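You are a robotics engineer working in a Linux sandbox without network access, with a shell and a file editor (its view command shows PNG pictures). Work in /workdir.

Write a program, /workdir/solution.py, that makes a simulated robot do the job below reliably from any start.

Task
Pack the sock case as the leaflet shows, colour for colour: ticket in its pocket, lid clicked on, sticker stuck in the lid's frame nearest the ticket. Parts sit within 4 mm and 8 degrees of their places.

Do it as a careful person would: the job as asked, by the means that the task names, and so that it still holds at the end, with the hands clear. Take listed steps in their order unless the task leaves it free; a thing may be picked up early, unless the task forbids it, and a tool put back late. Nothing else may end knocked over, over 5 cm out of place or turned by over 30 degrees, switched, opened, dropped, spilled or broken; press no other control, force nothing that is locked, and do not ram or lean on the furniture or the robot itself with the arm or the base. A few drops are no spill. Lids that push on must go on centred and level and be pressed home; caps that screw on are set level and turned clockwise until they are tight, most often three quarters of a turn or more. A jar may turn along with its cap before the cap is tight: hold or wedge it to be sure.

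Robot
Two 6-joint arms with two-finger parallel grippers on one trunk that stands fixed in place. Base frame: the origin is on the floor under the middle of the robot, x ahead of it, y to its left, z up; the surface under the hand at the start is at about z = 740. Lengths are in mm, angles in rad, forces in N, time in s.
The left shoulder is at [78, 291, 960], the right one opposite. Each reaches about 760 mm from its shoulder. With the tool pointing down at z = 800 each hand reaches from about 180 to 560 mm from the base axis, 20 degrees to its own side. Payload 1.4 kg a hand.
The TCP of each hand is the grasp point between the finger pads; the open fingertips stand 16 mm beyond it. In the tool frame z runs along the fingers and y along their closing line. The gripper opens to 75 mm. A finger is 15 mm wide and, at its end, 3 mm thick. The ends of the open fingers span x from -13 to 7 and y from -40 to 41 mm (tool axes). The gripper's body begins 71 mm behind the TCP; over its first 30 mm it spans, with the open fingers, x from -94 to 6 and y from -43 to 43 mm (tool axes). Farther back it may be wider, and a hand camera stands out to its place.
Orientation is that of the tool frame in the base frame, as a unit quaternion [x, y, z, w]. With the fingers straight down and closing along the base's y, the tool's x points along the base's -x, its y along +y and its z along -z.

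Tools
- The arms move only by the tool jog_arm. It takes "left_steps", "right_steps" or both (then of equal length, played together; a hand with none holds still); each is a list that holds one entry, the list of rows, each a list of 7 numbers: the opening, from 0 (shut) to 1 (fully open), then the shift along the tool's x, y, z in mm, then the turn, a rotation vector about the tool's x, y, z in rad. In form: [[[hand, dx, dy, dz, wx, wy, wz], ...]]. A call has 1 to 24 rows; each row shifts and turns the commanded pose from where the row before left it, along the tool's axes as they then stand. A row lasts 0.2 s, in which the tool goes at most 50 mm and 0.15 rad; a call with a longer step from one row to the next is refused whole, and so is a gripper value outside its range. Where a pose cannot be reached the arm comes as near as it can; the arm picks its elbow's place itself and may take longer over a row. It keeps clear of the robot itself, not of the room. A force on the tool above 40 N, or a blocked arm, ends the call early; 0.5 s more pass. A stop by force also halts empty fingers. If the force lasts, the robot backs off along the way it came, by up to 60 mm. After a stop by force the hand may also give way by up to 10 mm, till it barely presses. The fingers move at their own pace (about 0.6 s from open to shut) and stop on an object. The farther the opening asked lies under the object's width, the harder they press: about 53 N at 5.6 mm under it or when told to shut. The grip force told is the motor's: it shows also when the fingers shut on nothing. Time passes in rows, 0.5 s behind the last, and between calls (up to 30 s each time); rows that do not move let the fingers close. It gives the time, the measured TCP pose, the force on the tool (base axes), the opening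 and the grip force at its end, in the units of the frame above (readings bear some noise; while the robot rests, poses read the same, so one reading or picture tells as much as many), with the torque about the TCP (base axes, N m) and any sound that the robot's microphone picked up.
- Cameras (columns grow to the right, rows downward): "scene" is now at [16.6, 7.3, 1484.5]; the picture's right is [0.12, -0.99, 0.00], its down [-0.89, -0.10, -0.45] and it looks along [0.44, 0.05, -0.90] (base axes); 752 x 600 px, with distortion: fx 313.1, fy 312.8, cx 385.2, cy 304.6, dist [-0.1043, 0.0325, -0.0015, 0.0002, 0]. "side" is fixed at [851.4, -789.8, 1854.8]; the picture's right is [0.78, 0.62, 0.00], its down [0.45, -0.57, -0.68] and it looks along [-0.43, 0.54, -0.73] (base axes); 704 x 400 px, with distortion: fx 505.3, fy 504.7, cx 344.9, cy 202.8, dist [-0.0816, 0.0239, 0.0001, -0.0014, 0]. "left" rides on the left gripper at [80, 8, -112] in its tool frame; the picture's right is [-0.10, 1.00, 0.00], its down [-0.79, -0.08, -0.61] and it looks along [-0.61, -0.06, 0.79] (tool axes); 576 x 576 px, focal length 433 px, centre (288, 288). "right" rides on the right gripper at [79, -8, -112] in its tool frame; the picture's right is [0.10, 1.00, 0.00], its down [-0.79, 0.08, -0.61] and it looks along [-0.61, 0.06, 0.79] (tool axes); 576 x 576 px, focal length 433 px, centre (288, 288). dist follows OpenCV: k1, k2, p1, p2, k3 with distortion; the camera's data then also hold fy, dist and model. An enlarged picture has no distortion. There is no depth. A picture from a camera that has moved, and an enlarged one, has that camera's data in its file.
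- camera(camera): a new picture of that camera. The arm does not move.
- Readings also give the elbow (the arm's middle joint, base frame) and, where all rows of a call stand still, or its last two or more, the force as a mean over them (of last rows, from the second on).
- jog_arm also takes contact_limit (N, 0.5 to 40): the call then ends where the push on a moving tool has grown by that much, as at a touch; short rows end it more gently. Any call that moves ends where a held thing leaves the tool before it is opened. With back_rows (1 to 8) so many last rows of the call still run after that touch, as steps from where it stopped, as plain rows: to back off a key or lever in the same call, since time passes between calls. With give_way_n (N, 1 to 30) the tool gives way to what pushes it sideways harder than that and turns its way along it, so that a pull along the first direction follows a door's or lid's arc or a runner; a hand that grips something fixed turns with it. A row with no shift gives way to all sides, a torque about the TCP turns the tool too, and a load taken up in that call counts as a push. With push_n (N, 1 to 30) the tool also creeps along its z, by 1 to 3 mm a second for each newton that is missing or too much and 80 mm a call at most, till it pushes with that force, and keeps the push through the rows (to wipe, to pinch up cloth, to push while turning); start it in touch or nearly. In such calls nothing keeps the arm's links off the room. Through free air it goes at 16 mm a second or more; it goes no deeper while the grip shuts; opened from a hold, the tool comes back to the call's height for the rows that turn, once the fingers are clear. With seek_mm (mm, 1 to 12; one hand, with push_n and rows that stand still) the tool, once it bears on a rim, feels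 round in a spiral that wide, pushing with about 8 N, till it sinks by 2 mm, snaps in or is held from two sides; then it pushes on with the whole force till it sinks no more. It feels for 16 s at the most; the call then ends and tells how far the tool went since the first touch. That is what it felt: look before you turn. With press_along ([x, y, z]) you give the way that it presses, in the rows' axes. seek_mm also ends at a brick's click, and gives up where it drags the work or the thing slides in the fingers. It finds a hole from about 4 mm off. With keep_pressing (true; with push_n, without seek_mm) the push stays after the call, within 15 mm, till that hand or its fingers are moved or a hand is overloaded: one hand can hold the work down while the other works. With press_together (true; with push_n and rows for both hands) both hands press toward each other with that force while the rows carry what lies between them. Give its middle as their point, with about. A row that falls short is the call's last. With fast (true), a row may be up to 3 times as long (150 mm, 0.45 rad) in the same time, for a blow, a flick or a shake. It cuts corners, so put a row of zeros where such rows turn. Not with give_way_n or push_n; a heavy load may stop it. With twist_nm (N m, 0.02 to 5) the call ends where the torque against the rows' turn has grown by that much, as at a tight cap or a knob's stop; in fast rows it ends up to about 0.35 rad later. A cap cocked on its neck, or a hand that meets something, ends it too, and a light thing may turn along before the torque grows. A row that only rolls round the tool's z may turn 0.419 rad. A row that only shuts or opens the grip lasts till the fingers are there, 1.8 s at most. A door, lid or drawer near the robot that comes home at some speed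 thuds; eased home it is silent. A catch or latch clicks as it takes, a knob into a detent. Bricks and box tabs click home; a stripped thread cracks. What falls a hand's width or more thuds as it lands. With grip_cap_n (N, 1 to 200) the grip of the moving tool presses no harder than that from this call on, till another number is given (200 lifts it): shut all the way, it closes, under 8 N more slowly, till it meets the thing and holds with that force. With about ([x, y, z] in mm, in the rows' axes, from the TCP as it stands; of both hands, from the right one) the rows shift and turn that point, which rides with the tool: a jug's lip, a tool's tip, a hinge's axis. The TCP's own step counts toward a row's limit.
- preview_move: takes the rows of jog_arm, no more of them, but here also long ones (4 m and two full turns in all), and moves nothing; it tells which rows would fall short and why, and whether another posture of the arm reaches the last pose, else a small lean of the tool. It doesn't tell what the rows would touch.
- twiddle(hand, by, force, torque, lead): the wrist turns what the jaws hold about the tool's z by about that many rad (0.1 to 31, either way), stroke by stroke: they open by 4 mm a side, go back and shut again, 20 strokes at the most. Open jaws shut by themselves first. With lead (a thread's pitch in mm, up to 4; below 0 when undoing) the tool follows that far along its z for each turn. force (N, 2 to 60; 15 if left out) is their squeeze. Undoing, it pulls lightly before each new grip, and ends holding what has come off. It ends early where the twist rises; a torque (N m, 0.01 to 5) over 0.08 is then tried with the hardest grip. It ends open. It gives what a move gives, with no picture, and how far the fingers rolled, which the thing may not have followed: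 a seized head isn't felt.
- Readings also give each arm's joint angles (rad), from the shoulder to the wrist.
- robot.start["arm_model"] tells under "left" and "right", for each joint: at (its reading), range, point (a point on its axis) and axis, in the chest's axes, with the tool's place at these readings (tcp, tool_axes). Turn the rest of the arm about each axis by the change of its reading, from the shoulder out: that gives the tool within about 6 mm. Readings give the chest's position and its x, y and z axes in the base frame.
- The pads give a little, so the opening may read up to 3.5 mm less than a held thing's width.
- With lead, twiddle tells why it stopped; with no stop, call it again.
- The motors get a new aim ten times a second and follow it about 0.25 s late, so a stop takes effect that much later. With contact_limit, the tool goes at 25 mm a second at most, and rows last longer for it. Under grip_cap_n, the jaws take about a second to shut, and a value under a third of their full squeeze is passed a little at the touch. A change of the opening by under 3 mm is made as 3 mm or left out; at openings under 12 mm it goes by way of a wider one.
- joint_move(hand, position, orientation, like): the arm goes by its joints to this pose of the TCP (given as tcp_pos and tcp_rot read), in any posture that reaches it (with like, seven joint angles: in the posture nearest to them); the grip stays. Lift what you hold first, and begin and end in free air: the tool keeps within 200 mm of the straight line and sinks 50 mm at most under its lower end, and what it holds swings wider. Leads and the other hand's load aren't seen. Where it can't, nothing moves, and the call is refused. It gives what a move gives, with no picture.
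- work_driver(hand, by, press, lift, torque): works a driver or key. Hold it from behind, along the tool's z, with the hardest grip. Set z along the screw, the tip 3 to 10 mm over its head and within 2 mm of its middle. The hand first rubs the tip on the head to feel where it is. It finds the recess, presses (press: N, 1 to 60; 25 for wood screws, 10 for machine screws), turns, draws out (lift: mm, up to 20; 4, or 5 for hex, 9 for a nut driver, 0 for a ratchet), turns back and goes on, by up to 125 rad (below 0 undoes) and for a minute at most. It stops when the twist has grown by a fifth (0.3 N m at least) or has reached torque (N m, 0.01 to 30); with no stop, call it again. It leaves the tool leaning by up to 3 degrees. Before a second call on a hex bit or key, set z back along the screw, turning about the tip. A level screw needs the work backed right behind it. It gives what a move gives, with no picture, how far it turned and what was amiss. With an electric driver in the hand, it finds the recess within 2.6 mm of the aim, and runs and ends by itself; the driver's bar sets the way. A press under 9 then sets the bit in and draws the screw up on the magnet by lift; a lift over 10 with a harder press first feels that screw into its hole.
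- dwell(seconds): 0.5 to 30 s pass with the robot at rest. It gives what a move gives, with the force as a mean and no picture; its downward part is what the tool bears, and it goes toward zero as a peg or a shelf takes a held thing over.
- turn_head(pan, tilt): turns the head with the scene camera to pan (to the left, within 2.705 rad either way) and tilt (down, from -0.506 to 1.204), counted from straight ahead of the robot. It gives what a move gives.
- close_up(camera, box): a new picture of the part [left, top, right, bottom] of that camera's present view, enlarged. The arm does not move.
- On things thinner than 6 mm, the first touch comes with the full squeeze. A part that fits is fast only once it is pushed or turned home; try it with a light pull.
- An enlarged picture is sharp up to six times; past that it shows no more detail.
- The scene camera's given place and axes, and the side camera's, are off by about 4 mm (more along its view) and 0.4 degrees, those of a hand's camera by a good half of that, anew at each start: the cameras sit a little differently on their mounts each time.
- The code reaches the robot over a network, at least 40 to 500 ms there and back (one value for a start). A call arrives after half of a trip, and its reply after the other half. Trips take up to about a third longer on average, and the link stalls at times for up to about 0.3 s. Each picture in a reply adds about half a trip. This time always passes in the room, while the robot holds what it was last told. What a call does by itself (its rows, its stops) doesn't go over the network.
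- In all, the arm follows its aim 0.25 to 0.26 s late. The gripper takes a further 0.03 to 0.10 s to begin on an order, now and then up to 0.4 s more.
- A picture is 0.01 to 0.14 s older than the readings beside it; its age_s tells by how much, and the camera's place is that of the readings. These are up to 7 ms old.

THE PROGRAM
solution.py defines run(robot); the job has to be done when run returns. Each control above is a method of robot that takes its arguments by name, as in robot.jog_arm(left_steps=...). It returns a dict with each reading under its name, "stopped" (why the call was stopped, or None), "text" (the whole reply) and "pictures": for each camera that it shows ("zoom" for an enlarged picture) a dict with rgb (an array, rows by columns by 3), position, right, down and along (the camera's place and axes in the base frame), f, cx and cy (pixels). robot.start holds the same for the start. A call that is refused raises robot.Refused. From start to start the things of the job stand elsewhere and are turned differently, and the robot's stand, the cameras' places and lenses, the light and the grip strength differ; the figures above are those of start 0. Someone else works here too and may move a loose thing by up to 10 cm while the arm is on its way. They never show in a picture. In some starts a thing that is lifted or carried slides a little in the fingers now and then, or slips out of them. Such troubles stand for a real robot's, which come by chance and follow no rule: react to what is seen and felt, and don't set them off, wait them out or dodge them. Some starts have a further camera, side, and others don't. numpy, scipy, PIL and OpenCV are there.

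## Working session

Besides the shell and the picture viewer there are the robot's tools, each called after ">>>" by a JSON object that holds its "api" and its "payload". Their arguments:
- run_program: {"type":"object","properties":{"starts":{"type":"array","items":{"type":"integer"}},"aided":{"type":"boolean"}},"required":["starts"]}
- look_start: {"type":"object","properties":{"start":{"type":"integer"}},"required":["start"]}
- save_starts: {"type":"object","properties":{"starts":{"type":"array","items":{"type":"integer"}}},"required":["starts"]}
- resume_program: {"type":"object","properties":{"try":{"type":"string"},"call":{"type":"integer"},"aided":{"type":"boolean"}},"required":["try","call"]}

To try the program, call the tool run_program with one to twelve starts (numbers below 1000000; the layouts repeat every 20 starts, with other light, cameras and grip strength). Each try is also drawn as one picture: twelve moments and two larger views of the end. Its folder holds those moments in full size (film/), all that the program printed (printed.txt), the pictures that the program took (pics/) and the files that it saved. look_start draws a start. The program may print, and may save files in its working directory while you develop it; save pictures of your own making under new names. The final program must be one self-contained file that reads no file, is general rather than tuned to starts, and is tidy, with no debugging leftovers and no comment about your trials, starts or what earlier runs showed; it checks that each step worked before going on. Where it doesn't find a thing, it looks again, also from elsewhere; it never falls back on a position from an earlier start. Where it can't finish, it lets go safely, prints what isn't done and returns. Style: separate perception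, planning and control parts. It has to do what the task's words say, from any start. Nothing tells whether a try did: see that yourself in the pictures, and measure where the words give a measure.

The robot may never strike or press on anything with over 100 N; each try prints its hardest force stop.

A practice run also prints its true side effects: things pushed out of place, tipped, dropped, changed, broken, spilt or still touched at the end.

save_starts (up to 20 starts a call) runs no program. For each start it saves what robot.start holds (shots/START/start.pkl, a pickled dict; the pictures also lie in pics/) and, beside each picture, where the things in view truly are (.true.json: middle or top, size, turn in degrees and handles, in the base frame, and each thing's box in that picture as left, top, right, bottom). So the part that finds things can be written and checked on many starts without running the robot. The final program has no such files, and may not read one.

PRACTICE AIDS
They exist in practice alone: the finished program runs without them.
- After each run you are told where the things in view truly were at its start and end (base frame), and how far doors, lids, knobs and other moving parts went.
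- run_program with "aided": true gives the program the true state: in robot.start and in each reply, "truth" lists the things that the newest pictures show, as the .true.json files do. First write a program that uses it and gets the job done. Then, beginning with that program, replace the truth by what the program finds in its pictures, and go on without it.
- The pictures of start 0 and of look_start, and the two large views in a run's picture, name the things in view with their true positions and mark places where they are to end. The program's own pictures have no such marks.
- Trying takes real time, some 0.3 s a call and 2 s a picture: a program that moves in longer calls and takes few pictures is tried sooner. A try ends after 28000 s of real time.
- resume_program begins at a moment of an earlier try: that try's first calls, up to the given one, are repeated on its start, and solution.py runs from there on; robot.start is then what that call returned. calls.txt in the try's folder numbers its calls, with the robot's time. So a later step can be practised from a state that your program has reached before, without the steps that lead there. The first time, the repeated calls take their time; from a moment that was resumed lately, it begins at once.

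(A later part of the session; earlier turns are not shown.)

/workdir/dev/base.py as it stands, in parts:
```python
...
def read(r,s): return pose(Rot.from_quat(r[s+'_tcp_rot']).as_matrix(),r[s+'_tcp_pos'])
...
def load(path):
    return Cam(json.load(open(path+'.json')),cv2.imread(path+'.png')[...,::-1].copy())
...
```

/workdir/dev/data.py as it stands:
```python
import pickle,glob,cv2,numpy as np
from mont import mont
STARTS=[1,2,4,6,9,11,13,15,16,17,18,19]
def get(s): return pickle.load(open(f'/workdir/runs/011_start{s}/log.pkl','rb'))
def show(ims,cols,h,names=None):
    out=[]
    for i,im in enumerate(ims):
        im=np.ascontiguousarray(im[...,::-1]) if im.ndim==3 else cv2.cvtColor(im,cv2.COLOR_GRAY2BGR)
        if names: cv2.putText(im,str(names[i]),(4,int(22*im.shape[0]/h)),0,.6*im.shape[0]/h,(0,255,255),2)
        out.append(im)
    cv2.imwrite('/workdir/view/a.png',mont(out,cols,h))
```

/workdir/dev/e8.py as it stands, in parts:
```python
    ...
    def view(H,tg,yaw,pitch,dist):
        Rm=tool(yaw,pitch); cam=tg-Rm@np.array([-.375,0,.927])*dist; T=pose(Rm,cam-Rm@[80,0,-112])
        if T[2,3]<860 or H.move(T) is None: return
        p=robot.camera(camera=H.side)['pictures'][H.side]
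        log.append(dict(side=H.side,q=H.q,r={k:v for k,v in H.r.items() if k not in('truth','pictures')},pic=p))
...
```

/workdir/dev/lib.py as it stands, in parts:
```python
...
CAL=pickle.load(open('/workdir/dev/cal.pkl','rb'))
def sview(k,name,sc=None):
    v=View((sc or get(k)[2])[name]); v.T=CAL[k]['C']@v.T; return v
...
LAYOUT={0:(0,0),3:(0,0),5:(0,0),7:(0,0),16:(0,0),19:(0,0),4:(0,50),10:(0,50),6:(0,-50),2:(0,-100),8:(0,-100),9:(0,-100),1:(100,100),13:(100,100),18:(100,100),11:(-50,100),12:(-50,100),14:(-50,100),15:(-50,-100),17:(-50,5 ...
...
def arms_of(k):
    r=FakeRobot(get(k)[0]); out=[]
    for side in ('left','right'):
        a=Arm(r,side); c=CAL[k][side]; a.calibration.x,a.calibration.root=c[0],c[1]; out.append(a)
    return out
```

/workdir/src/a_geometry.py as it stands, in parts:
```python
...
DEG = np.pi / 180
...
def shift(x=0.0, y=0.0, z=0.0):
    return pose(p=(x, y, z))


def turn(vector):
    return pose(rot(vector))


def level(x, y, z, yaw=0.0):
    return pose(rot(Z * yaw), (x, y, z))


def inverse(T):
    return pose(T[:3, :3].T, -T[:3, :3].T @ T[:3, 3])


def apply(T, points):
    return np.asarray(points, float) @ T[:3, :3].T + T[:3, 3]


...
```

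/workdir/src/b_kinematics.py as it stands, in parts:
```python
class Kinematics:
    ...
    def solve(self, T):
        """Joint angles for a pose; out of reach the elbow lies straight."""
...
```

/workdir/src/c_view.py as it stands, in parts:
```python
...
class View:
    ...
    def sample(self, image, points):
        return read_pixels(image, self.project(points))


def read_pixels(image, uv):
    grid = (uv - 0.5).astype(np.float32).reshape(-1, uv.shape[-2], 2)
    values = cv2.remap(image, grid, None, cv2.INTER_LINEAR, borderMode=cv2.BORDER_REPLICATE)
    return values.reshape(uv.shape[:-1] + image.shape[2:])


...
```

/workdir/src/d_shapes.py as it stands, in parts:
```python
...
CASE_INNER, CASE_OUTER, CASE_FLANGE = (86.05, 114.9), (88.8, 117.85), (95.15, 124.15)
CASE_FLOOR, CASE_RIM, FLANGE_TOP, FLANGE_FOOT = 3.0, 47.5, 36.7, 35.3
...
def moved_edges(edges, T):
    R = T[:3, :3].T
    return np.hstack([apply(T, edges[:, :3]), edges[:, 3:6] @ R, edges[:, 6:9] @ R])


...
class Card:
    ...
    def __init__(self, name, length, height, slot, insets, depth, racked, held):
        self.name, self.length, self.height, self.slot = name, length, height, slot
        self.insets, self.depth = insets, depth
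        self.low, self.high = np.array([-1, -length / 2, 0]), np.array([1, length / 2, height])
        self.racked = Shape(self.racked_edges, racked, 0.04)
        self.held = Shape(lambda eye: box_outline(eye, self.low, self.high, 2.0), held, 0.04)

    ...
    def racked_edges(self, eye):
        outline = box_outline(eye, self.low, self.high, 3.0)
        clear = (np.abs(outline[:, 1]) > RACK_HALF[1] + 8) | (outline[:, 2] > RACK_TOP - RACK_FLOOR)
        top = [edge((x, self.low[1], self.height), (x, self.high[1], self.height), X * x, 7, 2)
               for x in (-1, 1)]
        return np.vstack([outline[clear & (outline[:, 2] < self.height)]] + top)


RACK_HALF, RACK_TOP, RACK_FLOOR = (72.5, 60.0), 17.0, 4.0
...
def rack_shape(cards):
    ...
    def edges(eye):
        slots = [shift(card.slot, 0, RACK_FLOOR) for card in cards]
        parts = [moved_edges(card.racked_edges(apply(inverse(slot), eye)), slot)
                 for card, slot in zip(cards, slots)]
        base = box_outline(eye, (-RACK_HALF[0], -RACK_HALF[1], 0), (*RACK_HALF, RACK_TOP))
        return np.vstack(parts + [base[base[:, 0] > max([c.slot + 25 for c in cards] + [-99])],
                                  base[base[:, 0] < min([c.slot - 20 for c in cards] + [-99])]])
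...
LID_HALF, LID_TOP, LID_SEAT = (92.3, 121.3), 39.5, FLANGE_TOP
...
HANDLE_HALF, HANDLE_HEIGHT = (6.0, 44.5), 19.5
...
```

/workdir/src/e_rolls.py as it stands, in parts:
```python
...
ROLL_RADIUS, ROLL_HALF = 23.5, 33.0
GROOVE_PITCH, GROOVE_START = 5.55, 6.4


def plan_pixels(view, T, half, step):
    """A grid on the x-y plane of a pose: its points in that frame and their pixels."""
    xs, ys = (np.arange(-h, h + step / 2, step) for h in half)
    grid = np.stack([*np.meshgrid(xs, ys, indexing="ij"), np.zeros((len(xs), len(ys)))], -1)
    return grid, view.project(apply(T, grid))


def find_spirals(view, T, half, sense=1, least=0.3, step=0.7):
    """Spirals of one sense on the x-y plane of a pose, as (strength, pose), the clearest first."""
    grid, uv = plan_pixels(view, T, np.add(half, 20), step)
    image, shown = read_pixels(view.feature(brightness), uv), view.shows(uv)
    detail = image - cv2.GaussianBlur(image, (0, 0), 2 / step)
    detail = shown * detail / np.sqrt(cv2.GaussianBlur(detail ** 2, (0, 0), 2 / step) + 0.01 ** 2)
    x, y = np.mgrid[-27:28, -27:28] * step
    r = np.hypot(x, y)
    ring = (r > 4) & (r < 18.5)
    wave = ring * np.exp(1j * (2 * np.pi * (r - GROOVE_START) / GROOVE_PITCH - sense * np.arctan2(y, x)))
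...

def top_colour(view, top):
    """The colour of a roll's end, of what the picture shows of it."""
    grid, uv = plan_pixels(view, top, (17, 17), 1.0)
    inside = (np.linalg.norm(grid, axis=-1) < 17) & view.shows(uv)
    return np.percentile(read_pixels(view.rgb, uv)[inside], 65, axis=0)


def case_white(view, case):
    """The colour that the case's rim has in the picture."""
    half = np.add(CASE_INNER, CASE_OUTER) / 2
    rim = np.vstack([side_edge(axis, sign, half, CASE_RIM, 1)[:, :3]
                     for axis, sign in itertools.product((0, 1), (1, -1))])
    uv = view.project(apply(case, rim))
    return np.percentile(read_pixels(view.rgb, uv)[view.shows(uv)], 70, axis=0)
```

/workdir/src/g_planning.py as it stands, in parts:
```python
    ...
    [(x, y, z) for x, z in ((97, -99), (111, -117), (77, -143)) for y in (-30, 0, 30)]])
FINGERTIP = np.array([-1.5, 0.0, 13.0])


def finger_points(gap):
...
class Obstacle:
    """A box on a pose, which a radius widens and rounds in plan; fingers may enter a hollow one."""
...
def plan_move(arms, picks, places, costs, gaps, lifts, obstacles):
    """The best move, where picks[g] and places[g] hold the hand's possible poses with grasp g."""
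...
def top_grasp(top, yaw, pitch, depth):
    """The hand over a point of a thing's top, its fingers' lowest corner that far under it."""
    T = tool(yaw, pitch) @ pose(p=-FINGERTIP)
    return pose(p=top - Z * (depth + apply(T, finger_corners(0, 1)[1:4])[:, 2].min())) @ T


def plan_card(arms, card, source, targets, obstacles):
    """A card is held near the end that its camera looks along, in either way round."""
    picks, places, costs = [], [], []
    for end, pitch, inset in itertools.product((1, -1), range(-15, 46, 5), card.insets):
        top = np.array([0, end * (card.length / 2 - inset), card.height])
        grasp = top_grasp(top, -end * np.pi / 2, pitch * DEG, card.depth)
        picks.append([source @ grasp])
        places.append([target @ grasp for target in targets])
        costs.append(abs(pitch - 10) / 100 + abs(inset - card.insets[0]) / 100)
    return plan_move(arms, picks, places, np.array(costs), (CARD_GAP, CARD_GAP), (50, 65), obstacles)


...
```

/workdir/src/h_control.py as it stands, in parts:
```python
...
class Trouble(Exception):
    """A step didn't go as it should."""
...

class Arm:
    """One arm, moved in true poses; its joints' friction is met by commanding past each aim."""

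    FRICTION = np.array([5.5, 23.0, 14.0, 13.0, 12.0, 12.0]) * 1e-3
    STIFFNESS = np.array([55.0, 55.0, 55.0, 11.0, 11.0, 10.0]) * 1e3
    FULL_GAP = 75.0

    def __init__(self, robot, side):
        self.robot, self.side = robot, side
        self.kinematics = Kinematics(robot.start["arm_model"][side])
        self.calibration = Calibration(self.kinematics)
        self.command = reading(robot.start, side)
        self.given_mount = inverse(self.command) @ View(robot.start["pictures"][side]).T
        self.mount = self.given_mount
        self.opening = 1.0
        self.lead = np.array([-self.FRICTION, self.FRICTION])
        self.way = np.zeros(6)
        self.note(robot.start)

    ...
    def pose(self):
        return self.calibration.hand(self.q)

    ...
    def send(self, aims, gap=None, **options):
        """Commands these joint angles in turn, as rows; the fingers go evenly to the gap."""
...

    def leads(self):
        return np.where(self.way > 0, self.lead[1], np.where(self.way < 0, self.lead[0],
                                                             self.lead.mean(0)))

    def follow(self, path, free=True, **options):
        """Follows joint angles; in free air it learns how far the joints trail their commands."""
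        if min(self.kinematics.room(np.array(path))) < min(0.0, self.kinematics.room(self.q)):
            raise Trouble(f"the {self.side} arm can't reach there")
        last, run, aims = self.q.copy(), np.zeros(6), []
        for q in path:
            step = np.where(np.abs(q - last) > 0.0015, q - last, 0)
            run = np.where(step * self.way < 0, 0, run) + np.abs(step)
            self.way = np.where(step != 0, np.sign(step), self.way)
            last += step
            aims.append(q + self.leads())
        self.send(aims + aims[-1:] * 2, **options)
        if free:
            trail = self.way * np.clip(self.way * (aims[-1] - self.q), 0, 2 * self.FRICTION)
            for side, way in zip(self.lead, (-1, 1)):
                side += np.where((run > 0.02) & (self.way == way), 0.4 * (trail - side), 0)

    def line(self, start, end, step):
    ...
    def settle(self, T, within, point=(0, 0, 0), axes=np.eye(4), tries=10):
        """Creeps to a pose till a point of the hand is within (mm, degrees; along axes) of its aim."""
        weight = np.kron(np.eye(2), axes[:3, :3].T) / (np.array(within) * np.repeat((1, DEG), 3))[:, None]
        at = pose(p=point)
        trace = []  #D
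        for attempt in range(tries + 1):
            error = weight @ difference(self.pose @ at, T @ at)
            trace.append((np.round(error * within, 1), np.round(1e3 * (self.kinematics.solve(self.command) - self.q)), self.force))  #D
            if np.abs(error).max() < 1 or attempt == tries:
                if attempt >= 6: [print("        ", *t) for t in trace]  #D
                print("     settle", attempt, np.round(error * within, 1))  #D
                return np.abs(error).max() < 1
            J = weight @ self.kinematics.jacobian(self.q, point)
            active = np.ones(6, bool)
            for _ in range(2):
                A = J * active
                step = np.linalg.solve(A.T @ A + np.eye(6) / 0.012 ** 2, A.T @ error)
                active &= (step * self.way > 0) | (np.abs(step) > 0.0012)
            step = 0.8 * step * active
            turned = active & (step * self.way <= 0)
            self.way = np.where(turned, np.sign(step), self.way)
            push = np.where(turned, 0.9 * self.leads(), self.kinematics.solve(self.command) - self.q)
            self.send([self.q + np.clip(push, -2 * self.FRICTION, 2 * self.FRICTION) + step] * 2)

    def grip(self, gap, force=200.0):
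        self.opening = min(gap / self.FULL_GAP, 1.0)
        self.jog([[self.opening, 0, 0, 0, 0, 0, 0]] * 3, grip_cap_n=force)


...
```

View /workdir/view/a.png

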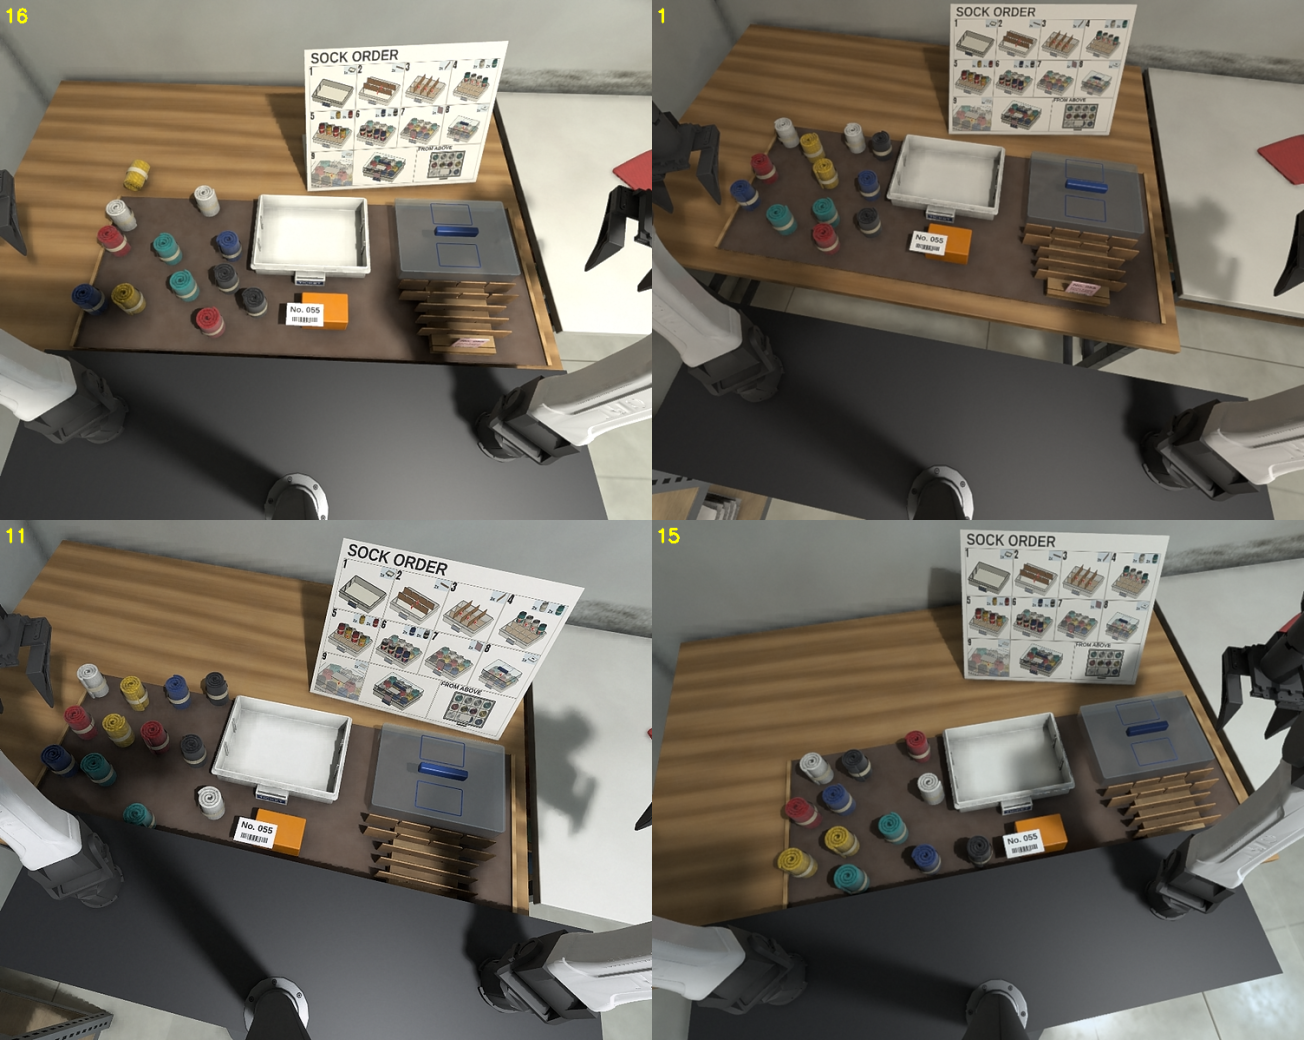

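```bash
cd /workdir/dev && ls ../runs/01[3-8]*/log.pkl; cat > fr1.py <<'E'
from lib import *
np.set_printoptions(precision=1,linewidth=200)
for f in ('../runs/018_start16/log.pkl',):
    L=pickle.load(open(f,'rb')); last=None
    for side,c,q,F,J in L:
        if side!='left': continue
        if last is not None: print(np.round(1e3*(c-lc)).astype(int), np.round(1e3*(q-last),1), np.round(1e3*(c-q),1), np.round(q,2))
        last,lc=q,c
E
python3 fr1.py | head -60
```

```text
../runs/014_start17/log.pkl
../runs/016_start16/log.pkl
../runs/017_start6/log.pkl
../runs/018_start16/log.pkl
[1022  -95   60   39   16  587] [1019.2  -82.7   56.8   34.1    6.9  575.6] [  2.6 -12.2   2.8   5.3   9.   11. ] [0.7 0.2 1.6 1.4 0.  0.3]
[-1335    71   640 -1011   421  -988] [-1315.6    57.9   630.5  -977.4   420.5  -962.8] [-16.4   0.9  11.9 -28.7   9.6 -14.1] [-0.6  0.2  2.2  0.4  0.4 -0.7]
[0 0 0 0 0 0] [  0.3   2.4  -1.9 -19.8   1.9  -0.2] [-16.7  -1.5  13.9  -8.9   7.7 -13.8] [-0.6  0.2  2.2  0.4  0.4 -0.7]
[ -60  119   -9 -175  -36  -66] [ -55.9  121.1   13.6 -175.6  -11.8  -61.1] [-20.7  -3.8  -8.6  -8.6 -17.  -18.9] [-0.7  0.4  2.2  0.2  0.4 -0.8]
[ -2 -22  -1   0  30  -2] [-2.9 -1.4 -4.3 -1.8  2.3 -5. ] [-19.4 -24.7  -5.5  -6.8  10.6 -15.9] [-0.7  0.4  2.2  0.2  0.4 -0.8]
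[-1 -2 20 17  3 -1] [-1.2  0.9 -0.7  0.9  3.6 -1.7] [-18.7 -28.   15.2   9.2  10.2 -15. ] [-0.7  0.4  2.2  0.2  0.4 -0.8]
[ 0 -2  2  2  2  0] [-0.5  1.   1.4  1.4  0.7 -1.8] [-18.  -31.4  15.7   9.7  11.5 -13.5] [-0.7  0.4  2.2  0.2  0.4 -0.8]
[ 0 -3  1  1  2  0] [-0.8 -0.8  0.8 -0.3 -0.3 -0.9] [-17.1 -33.6  15.6  11.3  13.5 -12.6] [-0.7  0.4  2.2  0.2  0.4 -0.8]
[ 0 -3  1  1  1  0] [ 0.5 -0.7  1.6 -2.2  1.6 -0.1] [-18.  -35.6  14.5  14.5  13.5 -12.5] [-0.7  0.4  2.2  0.2  0.4 -0.8]
[ 0 -2  0  1  1  0] [-0.2 -0.2  0.4 -0.2 -0.1 -0.2] [-17.3 -37.9  14.5  15.8  14.8 -12.3] [-0.7  0.4  2.2  0.2  0.4 -0.8]
[ 0 -2  0  1  1  0] [-1.1  0.   0.1  2.5  2.3 -0.9] [-16.3 -40.3  14.7  14.3  13.7 -11.4] [-0.7  0.4  2.2  0.2  0.4 -0.8]
[ 0 -2  0  0  0  0] [-0.4 -0.8  0.7 -0.1 -0.1 -0.4] [-15.9 -41.8  14.1  14.3  14.  -11. ] [-0.7  0.4  2.2  0.2  0.4 -0.8]
[ 0 -2  0  0  0  0] [-0.1 -3.2 -0.3  0.9  3.1  0.8] [-16.  -40.6  14.4  13.4  11.  -11.8] [-0.7  0.4  2.2  0.2  0.4 -0.8]
[  0   0   0   0 -23   0] [ 1.   1.1 -2.4  5.7 -1.5  0.2] [-16.9 -41.7  16.7   7.6 -10.8 -11.9] [-0.7  0.4  2.2  0.2  0.4 -0.8]
[  0 -21 -34  35 -18  27] [ -1.9 -17.6  -5.2  30.7 -15.9   6.9] [-15.3 -44.8 -12.   11.6 -12.9   8.4] [-0.7  0.3  2.2  0.2  0.4 -0.8]
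[27 -9 46  0 26 15] [19.3 -9.7 15.8  6.2  6.4 16.8] [ -7.9 -43.9  18.4   5.2   6.5   7. ] [-0.7  0.3  2.2  0.2  0.4 -0.7]
[0 0 0 0 0 0] [ 0.3 -9.4  2.3 -9.  14.8  4.4] [ -8.3 -34.5  16.   14.2  -8.3   2.6] [-0.7  0.3  2.2  0.2  0.4 -0.7]
[-39 -31 -82  71 -30 -55] [-29.4 -24.3 -54.6  65.9 -24.2 -36.2] [-17.5 -40.7 -11.8  19.3 -13.9 -16. ] [-0.7  0.3  2.2  0.3  0.4 -0.8]
[   3 -104 -103  204   18   18] [  -7.1 -100.2 -101.4  203.2   -4.6    0.3] [ -7.2 -44.7 -13.4  19.6   8.5   2.1] [-0.7  0.2  2.1  0.5  0.4 -0.8]
[ 368  471 -245 -335  557  175] [ 371.2  431.8 -287.9 -297.1  549.6  173.5] [-10.   -5.8  29.3 -18.7  16.2   3.8] [-0.3  0.6  1.8  0.2  1.  -0.6]
[ -8 -23   3  30   6   0] [-3.  -1.  -1.  15.2  6.3  6.9] [-15.1 -27.6  33.6  -3.5  16.2  -3.1] [-0.3  0.6  1.8  0.2  1.  -0.6]
[-4 -4 -5  0  3  0] [-6.2 -1.2  2.  -0.8  0.1 -1.6] [-12.9 -30.4  26.6  -2.3  19.   -1.5] [-0.3  0.6  1.8  0.2  1.  -0.6]
[-2 -4  0  0  2  0] [-0.  -0.8  2.4 -3.7  6.6 -1. ] [-14.4 -33.3  24.2   1.4  14.3  -0.5] [-0.3  0.6  1.8  0.2  1.  -0.6]
[ 1 -3  0  0  0  0] [-0.2 -1.   0.9 -0.1 -0.1 -0.2] [-13.4 -35.4  23.3   1.5  14.4  -0.3] [-0.3  0.6  1.8  0.2  1.  -0.6]
[  0  -2 -40   0   0   0] [ -0.2   1.5 -13.2   4.1   0.4   0.1] [-13.4 -38.7  -3.4  -2.7  14.   -0.4] [-0.3  0.6  1.8  0.2  1.  -0.6]
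[ 0 -1 26  2  0  1] [ 0.2 -0.1  2.2 -3.6  1.5 -1.2] [-13.7 -39.6  20.8   2.6  12.8   1.4] [-0.3  0.6  1.8  0.2  1.  -0.6]
[ 0 -1  5  2  0  0] [-0.3  0.6 -1.6  3.2  0.8  0.7] [-13.2 -41.4  27.4   1.2  11.9   1.1] [-0.3  0.6  1.8  0.2  1.  -0.6]
[ 0 -1  5  1  0  1] [ 0.4 -1.3 10.2 -0.3 -0.9  0.8] [-13.5 -41.   22.    2.9  12.8   1. ] [-0.3  0.6  1.8  0.2  1.  -0.6]
[  0  -2   0 -17 -25   0] [-0.2  1.2  0.4  1.6  0.   1.6] [-13.3 -44.3  21.6 -15.9 -11.7  -0.5] [-0.3  0.6  1.8  0.2  1.  -0.6]
[  0  -2 -38  -1  -1   0] [  0.5  -0.8 -10.1  -4.7   0.6  -1.5] [-13.9 -45.9  -6.7 -12.5 -13.3   0.9] [-0.3  0.6  1.8  0.2  1.  -0.6]
[  1  73  61 -65  -7 -29] [ -0.4  31.1  24.5 -56.8  -3.7  -9.1] [-12.3  -4.   29.7 -20.5 -16.3 -18.9] [-0.3  0.7  1.8  0.1  1.  -0.6]
[ 21  36  12 -34  29  40] [ 12.4  35.9  11.3 -36.5   0.7  13.5] [ -3.6  -4.3  30.7 -18.3  11.7   8.1] [-0.3  0.7  1.8  0.1  1.  -0.6]
[0 0 0 0 0 0] [ 0.3  0.6  1.6 -5.3  4.2  6.5] [ -3.9  -4.9  29.1 -13.    7.5   1.6] [-0.3  0.7  1.8  0.1  1.  -0.6]
[ 59 -50   6 117  25  95] [57.1 -7.2  4.2 91.6 34.7 89.9] [ -2.1 -48.1  30.9  12.5  -1.8   6.5] [-0.3  0.7  1.8  0.2  1.  -0.5]
[  2 -93 -89 148  11  -3] [  2.4 -93.9 -55.4 146.7   1.2  -1.7] [ -2.8 -46.8  -2.5  13.6   8.2   5.2] [-0.3  0.6  1.8  0.3  1.  -0.5]
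```

```bash
cd /workdir && cp -r src dev/src_v1 && python3 - <<'E'
import re
s=open('src/h_control.py').read()
s=s.replace('''class Arm:
    """One arm, moved in true poses; its joints' friction is met by commanding past each aim."""

    FRICTION = np.array([5.5, 23.0, 14.0, 13.0, 12.0, 12.0]) * 1e-3
''','''class Trail:
    """How far each joint stays behind its command: a bias that goes with posture, and friction."""

    FRICTION = np.array([5.5, 22.0, 14.0, 13.0, 12.0, 12.0]) * 1e-3

    def __init__(self):
        self.x = np.c_[np.zeros(6), self.FRICTION]
        self.cov = np.tile(np.diag([0.008, 0.002]) ** 2, (6, 1, 1))

    def expected(self, way):
        return self.x[:, 0] + way * self.x[:, 1]

    def learn(self, way, trail, sliding, travelled):
        """One step of a Kalman filter, for the joints that were sliding their way."""
        self.cov[:, 0, 0] += 0.002 ** 2 + 0.012 ** 2 * travelled
        H = np.c_[np.ones(6), way]
        PH = np.einsum("nij,nj->ni", self.cov, H)
        gain = PH * (sliding / ((H * PH).sum(1) + 0.002 ** 2))[:, None]
        self.x += gain * (trail - self.expected(way))[:, None]
        self.cov -= gain[:, :, None] * PH[:, None]
        self.x = np.clip(self.x, [-0.045, 0.003], np.c_[np.full(6, 0.045), 1.6 * self.FRICTION])


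class Arm:
    """One arm, moved in true poses; its joints' friction is met by commanding past each aim."""

''')
s=s.replace('''        self.lead = np.array([-self.FRICTION, self.FRICTION])
''','''        self.trail = Trail()
''')
s=s.replace('''    def leads(self):
        return np.where(self.way > 0, self.lead[1], np.where(self.way < 0, self.lead[0],
                                                             self.lead.mean(0)))

''','')
s=s.replace('''            aims.append(q + self.leads())
        self.send(aims + aims[-1:] * 2, **options)
        if free:
            trail = self.way * np.clip(self.way * (aims[-1] - self.q), 0, 2 * self.FRICTION)
            for side, way in zip(self.lead, (-1, 1)):
                side += np.where((run > 0.02) & (self.way == way), 0.4 * (trail - side), 0)
''','''            aims.append(q + self.trail.expected(self.way))
        travelled = np.abs(path[-1] - self.q).max()
        self.send(aims + aims[-1:] * 3, **options)
        if free:
            trail = self.kinematics.solve(self.command) - self.q
            if np.abs(trail).max() > 0.09:
                print("   ASTRAY", np.round(trail * 1e3))  #D
                raise Trouble(f"the {self.side} arm didn't get where it was sent")
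            self.trail.learn(self.way, trail, run > 0.015, travelled)
''')
a=s.index('            step = 0.8 * step * active'); b=s.index('    def grip(self')
s=s[:a]+'''            step = 0.85 * step * active
            self.way = np.where(active, np.sign(step), self.way)
            before = self.q
            resting = np.clip(self.kinematics.solve(self.command) - before,
                              self.trail.expected(-0.8), self.trail.expected(0.8))
            aim = before + step + np.where(active, self.trail.expected(self.way), resting)
            self.send([aim] * 3)
            stuck = self.way * (self.q - before) < 0.3 * np.abs(step) - 0.0005
            self.trail.learn(self.way, aim - self.q + 0.002 * stuck * self.way, active, 0)

'''+s[b:]
open('src/h_control.py','w').write(s)
E
cd dev && cat > roll3.py <<'E'
from lib import *
rows=[]
for k in STARTS:
    s,d,sc,log=get(k); v=sview(k,'rolls',sc); case=CAL[k]['case']
    W=case_white(sview(k,'case',sc),case)
    f=find_spirals(v,level(430,250,815),(300,350),least=.35)
    for a,T in f:
        tr=[t for t in s['truth'] if 'roll' in t['name'] and np.hypot(*(T[:2,3]-t['centre'][:2]))<20]
        if not tr or tr[0]['name'].split()[0] not in('white','black'): continue
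        c=top_colour(v,T)
        an=np.linspace(0,2*np.pi,48,endpoint=False)
        band=np.array([[T[0,3]+24*np.cos(t),T[1,3]+24*np.sin(t),z] for t in an for z in (777,782,787) if np.dot([np.cos(t),np.sin(t)],(v.eye-T[:3,3])[:2])>0.5*np.linalg.norm((v.eye-T[:3,3])[:2])])
        B=np.percentile(v.sample(v.rgb,band).mean(1),85)
        ring=np.array([[T[0,3]+r*np.cos(t),T[1,3]+r*np.sin(t),815] for t in an for r in (34,40,46)])
        M=np.median(v.sample(v.rgb,ring).mean(1))
        rows.append((tr[0]['name'].split()[0],k,np.log((c.mean()+8)/(W.mean()+8)),np.log((c.mean()+8)/(B+8)),np.log((c.mean()+8)/(M+8))))
for n in ('white','black'):
    A=np.array([r[2:] for r in rows if r[0]==n]); print(n,len(A)); print(np.sort(A,0).T)
E
python3 roll3.py
```

```text
white 22
[[-0.37 -0.33 -0.32 -0.32 -0.32 -0.31 -0.3  -0.3  -0.29 -0.29 -0.28 -0.27 -0.26 -0.26 -0.25 -0.25 -0.25 -0.23 -0.22 -0.15 -0.13 -0.09]
 [ 0.12  0.12  0.13  0.13  0.13  0.13  0.13  0.14  0.14  0.14  0.15  0.15  0.16  0.16  0.16  0.17  0.17  0.19  0.2   0.27  0.27  0.34]
 [ 0.42  0.44  0.44  0.44  0.45  0.48  0.49  0.5   0.52  0.53  0.54  0.55  0.55  0.55  0.57  0.57  0.77  0.85  0.88  0.89  0.91  0.99]]
black 24
[[-1.58 -1.49 -1.48 -1.47 -1.46 -1.45 -1.45 -1.45 -1.44 -1.43 -1.42 -1.42 -1.41 -1.41 -1.41 -1.4  -1.4  -1.4  -1.39 -1.37 -1.34 -1.34 -1.24 -1.23]
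 [-1.1  -1.09 -1.08 -1.08 -1.07 -1.04 -1.04 -1.03 -1.02 -1.02 -1.01 -1.   -0.99 -0.99 -0.98 -0.97 -0.96 -0.95 -0.95 -0.95 -0.94 -0.92 -0.87 -0.73]
 [-0.67 -0.67 -0.66 -0.63 -0.6  -0.53 -0.53 -0.52 -0.43 -0.41 -0.39 -0.39 -0.38 -0.38 -0.37 -0.36 -0.36 -0.35 -0.33 -0.33 -0.31 -0.29 -0.25 -0.22]]
```

```bash
cd /workdir && python3 - <<'E'
s=open('src/e_rolls.py').read()
a=s.index('def top_colour'); b=s.index('def case_white')
s=s[:a]+'''def roll_colour(view, top, white):
    """The colour's name of the roll whose end lies at this pose."""
    grid, uv = plan_pixels(view, top, (46, 46), 1.0)
    radius, pixels = np.linalg.norm(grid, axis=-1), read_pixels(view.rgb, uv) + 8.0
    shade = np.log(np.percentile(pixels[radius < 17], 65, axis=0) / (white + 8))
    name = min(HUES, key=lambda name: np.linalg.norm(shade - shade.mean() - HUES[name]))
    if name != "grey":
        return name
    around = np.log(np.median(pixels[(radius > 34) & (radius < 46)]) / (white.mean() + 8))
    return "white" if shade.mean() - around / 2 > -0.45 else "black"


'''+s[b:]
s=s.replace('''GROOVE_PITCH, GROOVE_START = 5.55, 6.4
''','''GROOVE_PITCH, GROOVE_START = 5.55, 6.4
HUES = {"blue": (-0.27, -0.08, 0.34), "red": (0.54, -0.29, -0.24), "teal": (-0.49, 0.23, 0.26),
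        "yellow": (0.40, 0.22, -0.62), "grey": (0.0, 0.0, 0.0)}


class Roll:
    def __init__(self, colour, T):
        self.colour, self.T = colour, T

    @property
    def upright(self):
        return self.T[2, 2] > 0.9


def roll_outline(T):
    angles = np.linspace(0, 2 * np.pi, 12, endpoint=False)
    return apply(T, [(ROLL_RADIUS * np.cos(a), ROLL_RADIUS * np.sin(a), z)
                     for a in angles for z in (-ROLL_HALF, ROLL_HALF)])
''')
open('src/e_rolls.py','w').write(s)

s=open('src/g_planning.py').read()
a=s.index('def plan_card'); 
s=s[:a]+'''def plan_ridge(arms, holds, depth, source, targets, gap, lifts, obstacles):
    """A move of a thing held across a ridge along its y; holds are (point of the top, end, cost).

    The hand's camera looks along the ridge toward that end.
    """
    picks, places, costs = [], [], []
    for (top, end, cost), pitch in itertools.product(holds, range(-25, 51, 5)):
        grasp = top_grasp(np.array(top, float), -end * np.pi / 2, pitch * DEG, depth)
        picks.append([source @ grasp])
        places.append([target @ grasp for target in targets])
        costs.append(cost + abs(pitch - 8) / 100)
    return plan_move(arms, picks, places, np.array(costs), (gap, gap), lifts, obstacles)


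def either_way(T):
    return [T, T @ turn(Z * np.pi)]


def plan_card(arms, card, source, targets, obstacles):
    """A card is held near the end that the camera looks at."""
    holds = [((0, end * (card.length / 2 - inset), card.height), end, abs(inset - card.insets[0]) / 100)
             for end in (1, -1) for inset in card.insets]
    return plan_ridge(arms, holds, card.depth, source, targets, CARD_GAP, (50, 60), obstacles)


def plan_lid(arms, source, targets, lifts, obstacles):
    holds = [((0, along, LID_TOP + HANDLE_HEIGHT), end, abs(along) / 60)
             for end in (1, -1) for along in (0, -15, 15)]
    return plan_ridge(arms, holds, 15, source, targets, HANDLE_GAP, lifts, obstacles)


def plan_case_slide(arms, case, vector, obstacles):
    """The case is slid by the rim of a side wall."""
    source = case @ turn(Z * np.pi / 2)
    holds = [((side * (CASE_INNER[1] + CASE_OUTER[1]) / 2, along, CASE_RIM), end, abs(along) / 100)
             for side in (1, -1) for end in (1, -1) for along in (0, 30, 55)]
    return plan_ridge(arms, holds, 8, source, [pose(p=vector) @ source], RIM_GAP, (30, 30), obstacles)


def plan_rack_slide(arms, rack, card, vector, obstacles):
    """The rack is slid by the middle of a divider that stands in it."""
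    source = rack @ card.in_rack
    holds = [((0, 0, card.height), end, 0) for end in (1, -1)]
    return plan_ridge(arms, holds, 22, source, [pose(p=vector) @ source], CARD_GAP, (40, 40), obstacles)


def scooping(sticker, tilt, y, z, gap):
    """The hand, tilted from level, with its lower fingertip at y and z of the sticker's frame."""
    sideways = pose(np.array([-X, -Z, -Y]).T)
    return sticker @ shift(0, y, z) @ turn(X * tilt) @ sideways @ shift(0, -gap / 2, -16)


def plan_roll(arms, source, targets, obstacles):
    """A standing roll is held round its top, at one pitch from start to end."""
    pitches = np.arange(-30, 56, 5)
    grasps = np.array([[top_grasp(Z * ROLL_HALF, yaw * DEG, pitch * DEG, 20) for yaw in range(0, 360, 15)]
                       for pitch in pitches])
    places = np.concatenate([pose(p=target) @ grasps for target in targets], 1)
    return plan_move(arms, pose(p=source) @ grasps, places, np.abs(pitches - 5) / 100,
                     ROLL_GAPS, (60, 75), obstacles)


def roll_obstacle(T, hollow=False):
    if T[2, 2] ** 2 > 0.8:
        return Obstacle(pose(p=T[:3, 3] - Z * ROLL_HALF), (0, 0), 2 * ROLL_HALF, ROLL_RADIUS, hollow)
    lying = level(*(T[:3, 3] - Z * ROLL_RADIUS), np.arctan2(T[1, 2], T[0, 2]))
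    return Obstacle(lying, (ROLL_HALF, ROLL_RADIUS), 2 * ROLL_RADIUS, 0, hollow)
'''
s=s.replace('''FINGERTIP = np.array([-1.5, 0.0, 13.0])
''','''FINGERTIP = np.array([-1.5, 0.0, 13.0])
CARD_GAP, RIM_GAP, HANDLE_GAP, STICKER_GAP, ROLL_GAPS = 16.0, 20.0, 34.0, 50.0, (68.0, 58.0)
''')
open('src/g_planning.py','w').write(s)
s=open('src/d_shapes.py').read()
s=s.replace('''        self.name, self.length, self.height, self.slot = name, length, height, slot
''','''        self.name, self.length, self.height, self.slot = name, length, height, slot
        self.in_rack = shift(slot, 0, RACK_FLOOR)
''')
s=s.replace('''        slots = [shift(card.slot, 0, RACK_FLOOR) for card in cards]
        parts = [moved_edges(card.racked_edges(apply(inverse(slot), eye)), slot)
                 for card, slot in zip(cards, slots)]
''','''        parts = [moved_edges(card.racked_edges(apply(inverse(card.in_rack), eye)), card.in_rack)
                 for card in cards]
''')
open('src/d_shapes.py','w').write(s)
E
cd dev && cat > feas3.py <<'E'
from lib import *
ORDER=[("teal","white","white","teal"),("red","yellow","red","yellow"),("black","black","blue","blue")]
for k in STARTS:
    s,d,sc,log=get(k); v=sview(k,'rolls',sc); case=CAL[k]['case']; L,R=arms_of(k)
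    W=case_white(sview(k,'case',sc),case)
    rolls=[Roll(roll_colour(v,T,W),T@shift(z=-33)) for a,T in find_spirals(v,level(430,250,815),(300,350),least=.35)]
    fixed=[Obstacle(case@shift(263-457+16,-30),(30,65),50),Obstacle(case@shift(130,-200,-9)@turn(Y*25*DEG)@shift(100),(100,280),350)]
    if LAYOUT[k][0]>0: case=shift(-35,-30)@case
    fixed.append(Obstacle(case,CASE_FLANGE,CASE_RIM,hollow=True))
    out=[]; t0=time.time()
    for x,row in zip((58,0,-58),ORDER):
        for y,c in zip((87,29,-29,-87),row):
            cell=apply(case,(x,y,36)); c_=[r for r in rolls if r.colour==c]
            if not c_: out.append('  none   '); continue
            ms=[(plan_roll([L,R],r.T[:3,3],[cell],fixed+[roll_obstacle(o.T,o is r) for o in rolls]),r) for r in c_]
            m,r=max(ms,key=lambda a:a[0].score); rolls.remove(r); fixed.append(roll_obstacle(pose(p=cell)))
            out.append('%s%5.2f/%3d'%(m.arm.side[0],m.merit,round(np.degrees(np.arccos(-m.pick[2,2])))))
    print(k,LAYOUT[k],' '.join(out),'%.0fs'%(time.time()-t0))
E
python3 feas3.py
```

```text
1 (100, 100) l 1.00/ 20 l 1.00/ 30 l 0.95/ 35 l 0.81/ 40 l 1.00/ 10 l 0.77/ 15 l 0.78/ 35 l 0.78/ 35 l 1.00/  5 l 0.95/ 20 l 1.00/  5 l 0.77/ 15 1s
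2 (0, -100) l 0.96/ 25 l 0.95/ 35 l 0.70/ 45 r 0.90/ 15 l 1.00/ 20 l 0.78/ 35 l 0.78/ 35 l 0.70/ 45 l 1.00/ 10 l 0.78/ 15 l 0.78/ 35 l 0.78/ 35 1s
4 (0, 50) l 1.00/ 10 l 1.00/ 15 l 1.00/ 20 l 0.96/ 30 l 1.00/  5 l 0.98/  5 l 0.74/ 10 l 0.60/ 20 l 1.00/  5 l 1.00/  5 l 1.00/  5 l 0.74/ 10 1s
6 (0, -50) l 1.00/ 20 l 1.00/ 25 l 0.97/ 35 r 1.00/ 25 l 1.00/ 10 l 0.79/ 15 l 0.77/ 35 r 1.00/ 40 l 1.00/  5 l 0.79/ 15 l 0.79/ 15 l 0.83/ 40 1s
9 (0, -100) l 1.00/ 25 l 0.96/ 35 l 0.76/ 40 r 1.00/ 25 l 1.00/ 15 r 0.96/ 20 l 0.78/ 35   none    l 1.00/ 10 l 0.78/ 35 l 0.78/ 35 l 0.82/ 35 1s
11 (-50, 100) l 1.00/  5 l 1.00/  5 l 1.00/ 10 l 0.87/ 15 l 1.00/  5 l 1.00/  0 l 1.00/  5 l 1.00/  5 l 1.00/  5 l 1.00/  5 l 1.00/  5 l 1.00/  5 1s
13 (100, 100) l 1.00/ 25 l 1.00/ 30 l 0.95/ 35 l 0.81/ 40 l 1.00/ 10 l 0.77/ 15 l 0.59/ 20 l 0.79/ 35 l 1.00/  5 l 1.00/ 25 l 0.74/ 10 l 0.76/ 15 1s
15 (-50, -100) l 1.00/ 20 l 1.00/ 25 l 0.96/ 35 r 0.97/ 30 l 1.00/ 10 l 0.78/ 15 l 0.82/ 40 l 0.78/ 35 l 1.00/  5 l 0.78/ 15 l 0.82/ 40 l 0.78/ 35 1s
16 (0, 0) l 1.00/ 15 l 0.98/ 20 l 1.00/ 30 l 0.97/ 35 l 1.00/ 10 l 0.79/ 15 l 0.71/ 15   none    l 1.00/  5 l 1.00/  5 l 0.79/ 15 l 1.00/ 20 1s
17 (-50, 50) l 1.00/  5 l 0.97/ 10 l 1.00/ 15 l 0.50/ 15 l 1.00/  5 l 1.00/  5 l 1.00/  5   none    l 1.00/  5 l 0.97/  5 l 1.00/  5 l 1.00/ 10 1s
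18 (100, 100) l 1.00/ 25 l 1.00/ 30   none    l 1.00/ 40 l 1.00/ 10 l 0.77/ 15 l 0.98/ 20 l 0.78/ 35 l 1.00/  5 l 1.00/ 25 l 0.74/ 10 l 0.77/ 15 1s
19 (0, 0) l 1.00/ 10 l 1.00/ 20   none    l 0.78/ 30 l 1.00/  5 l 0.98/  5 l 1.00/ 15 l 0.83/ 40 l 1.00/  5 l 1.00/  5 l 1.00/  5 l 0.79/ 15 1s
```

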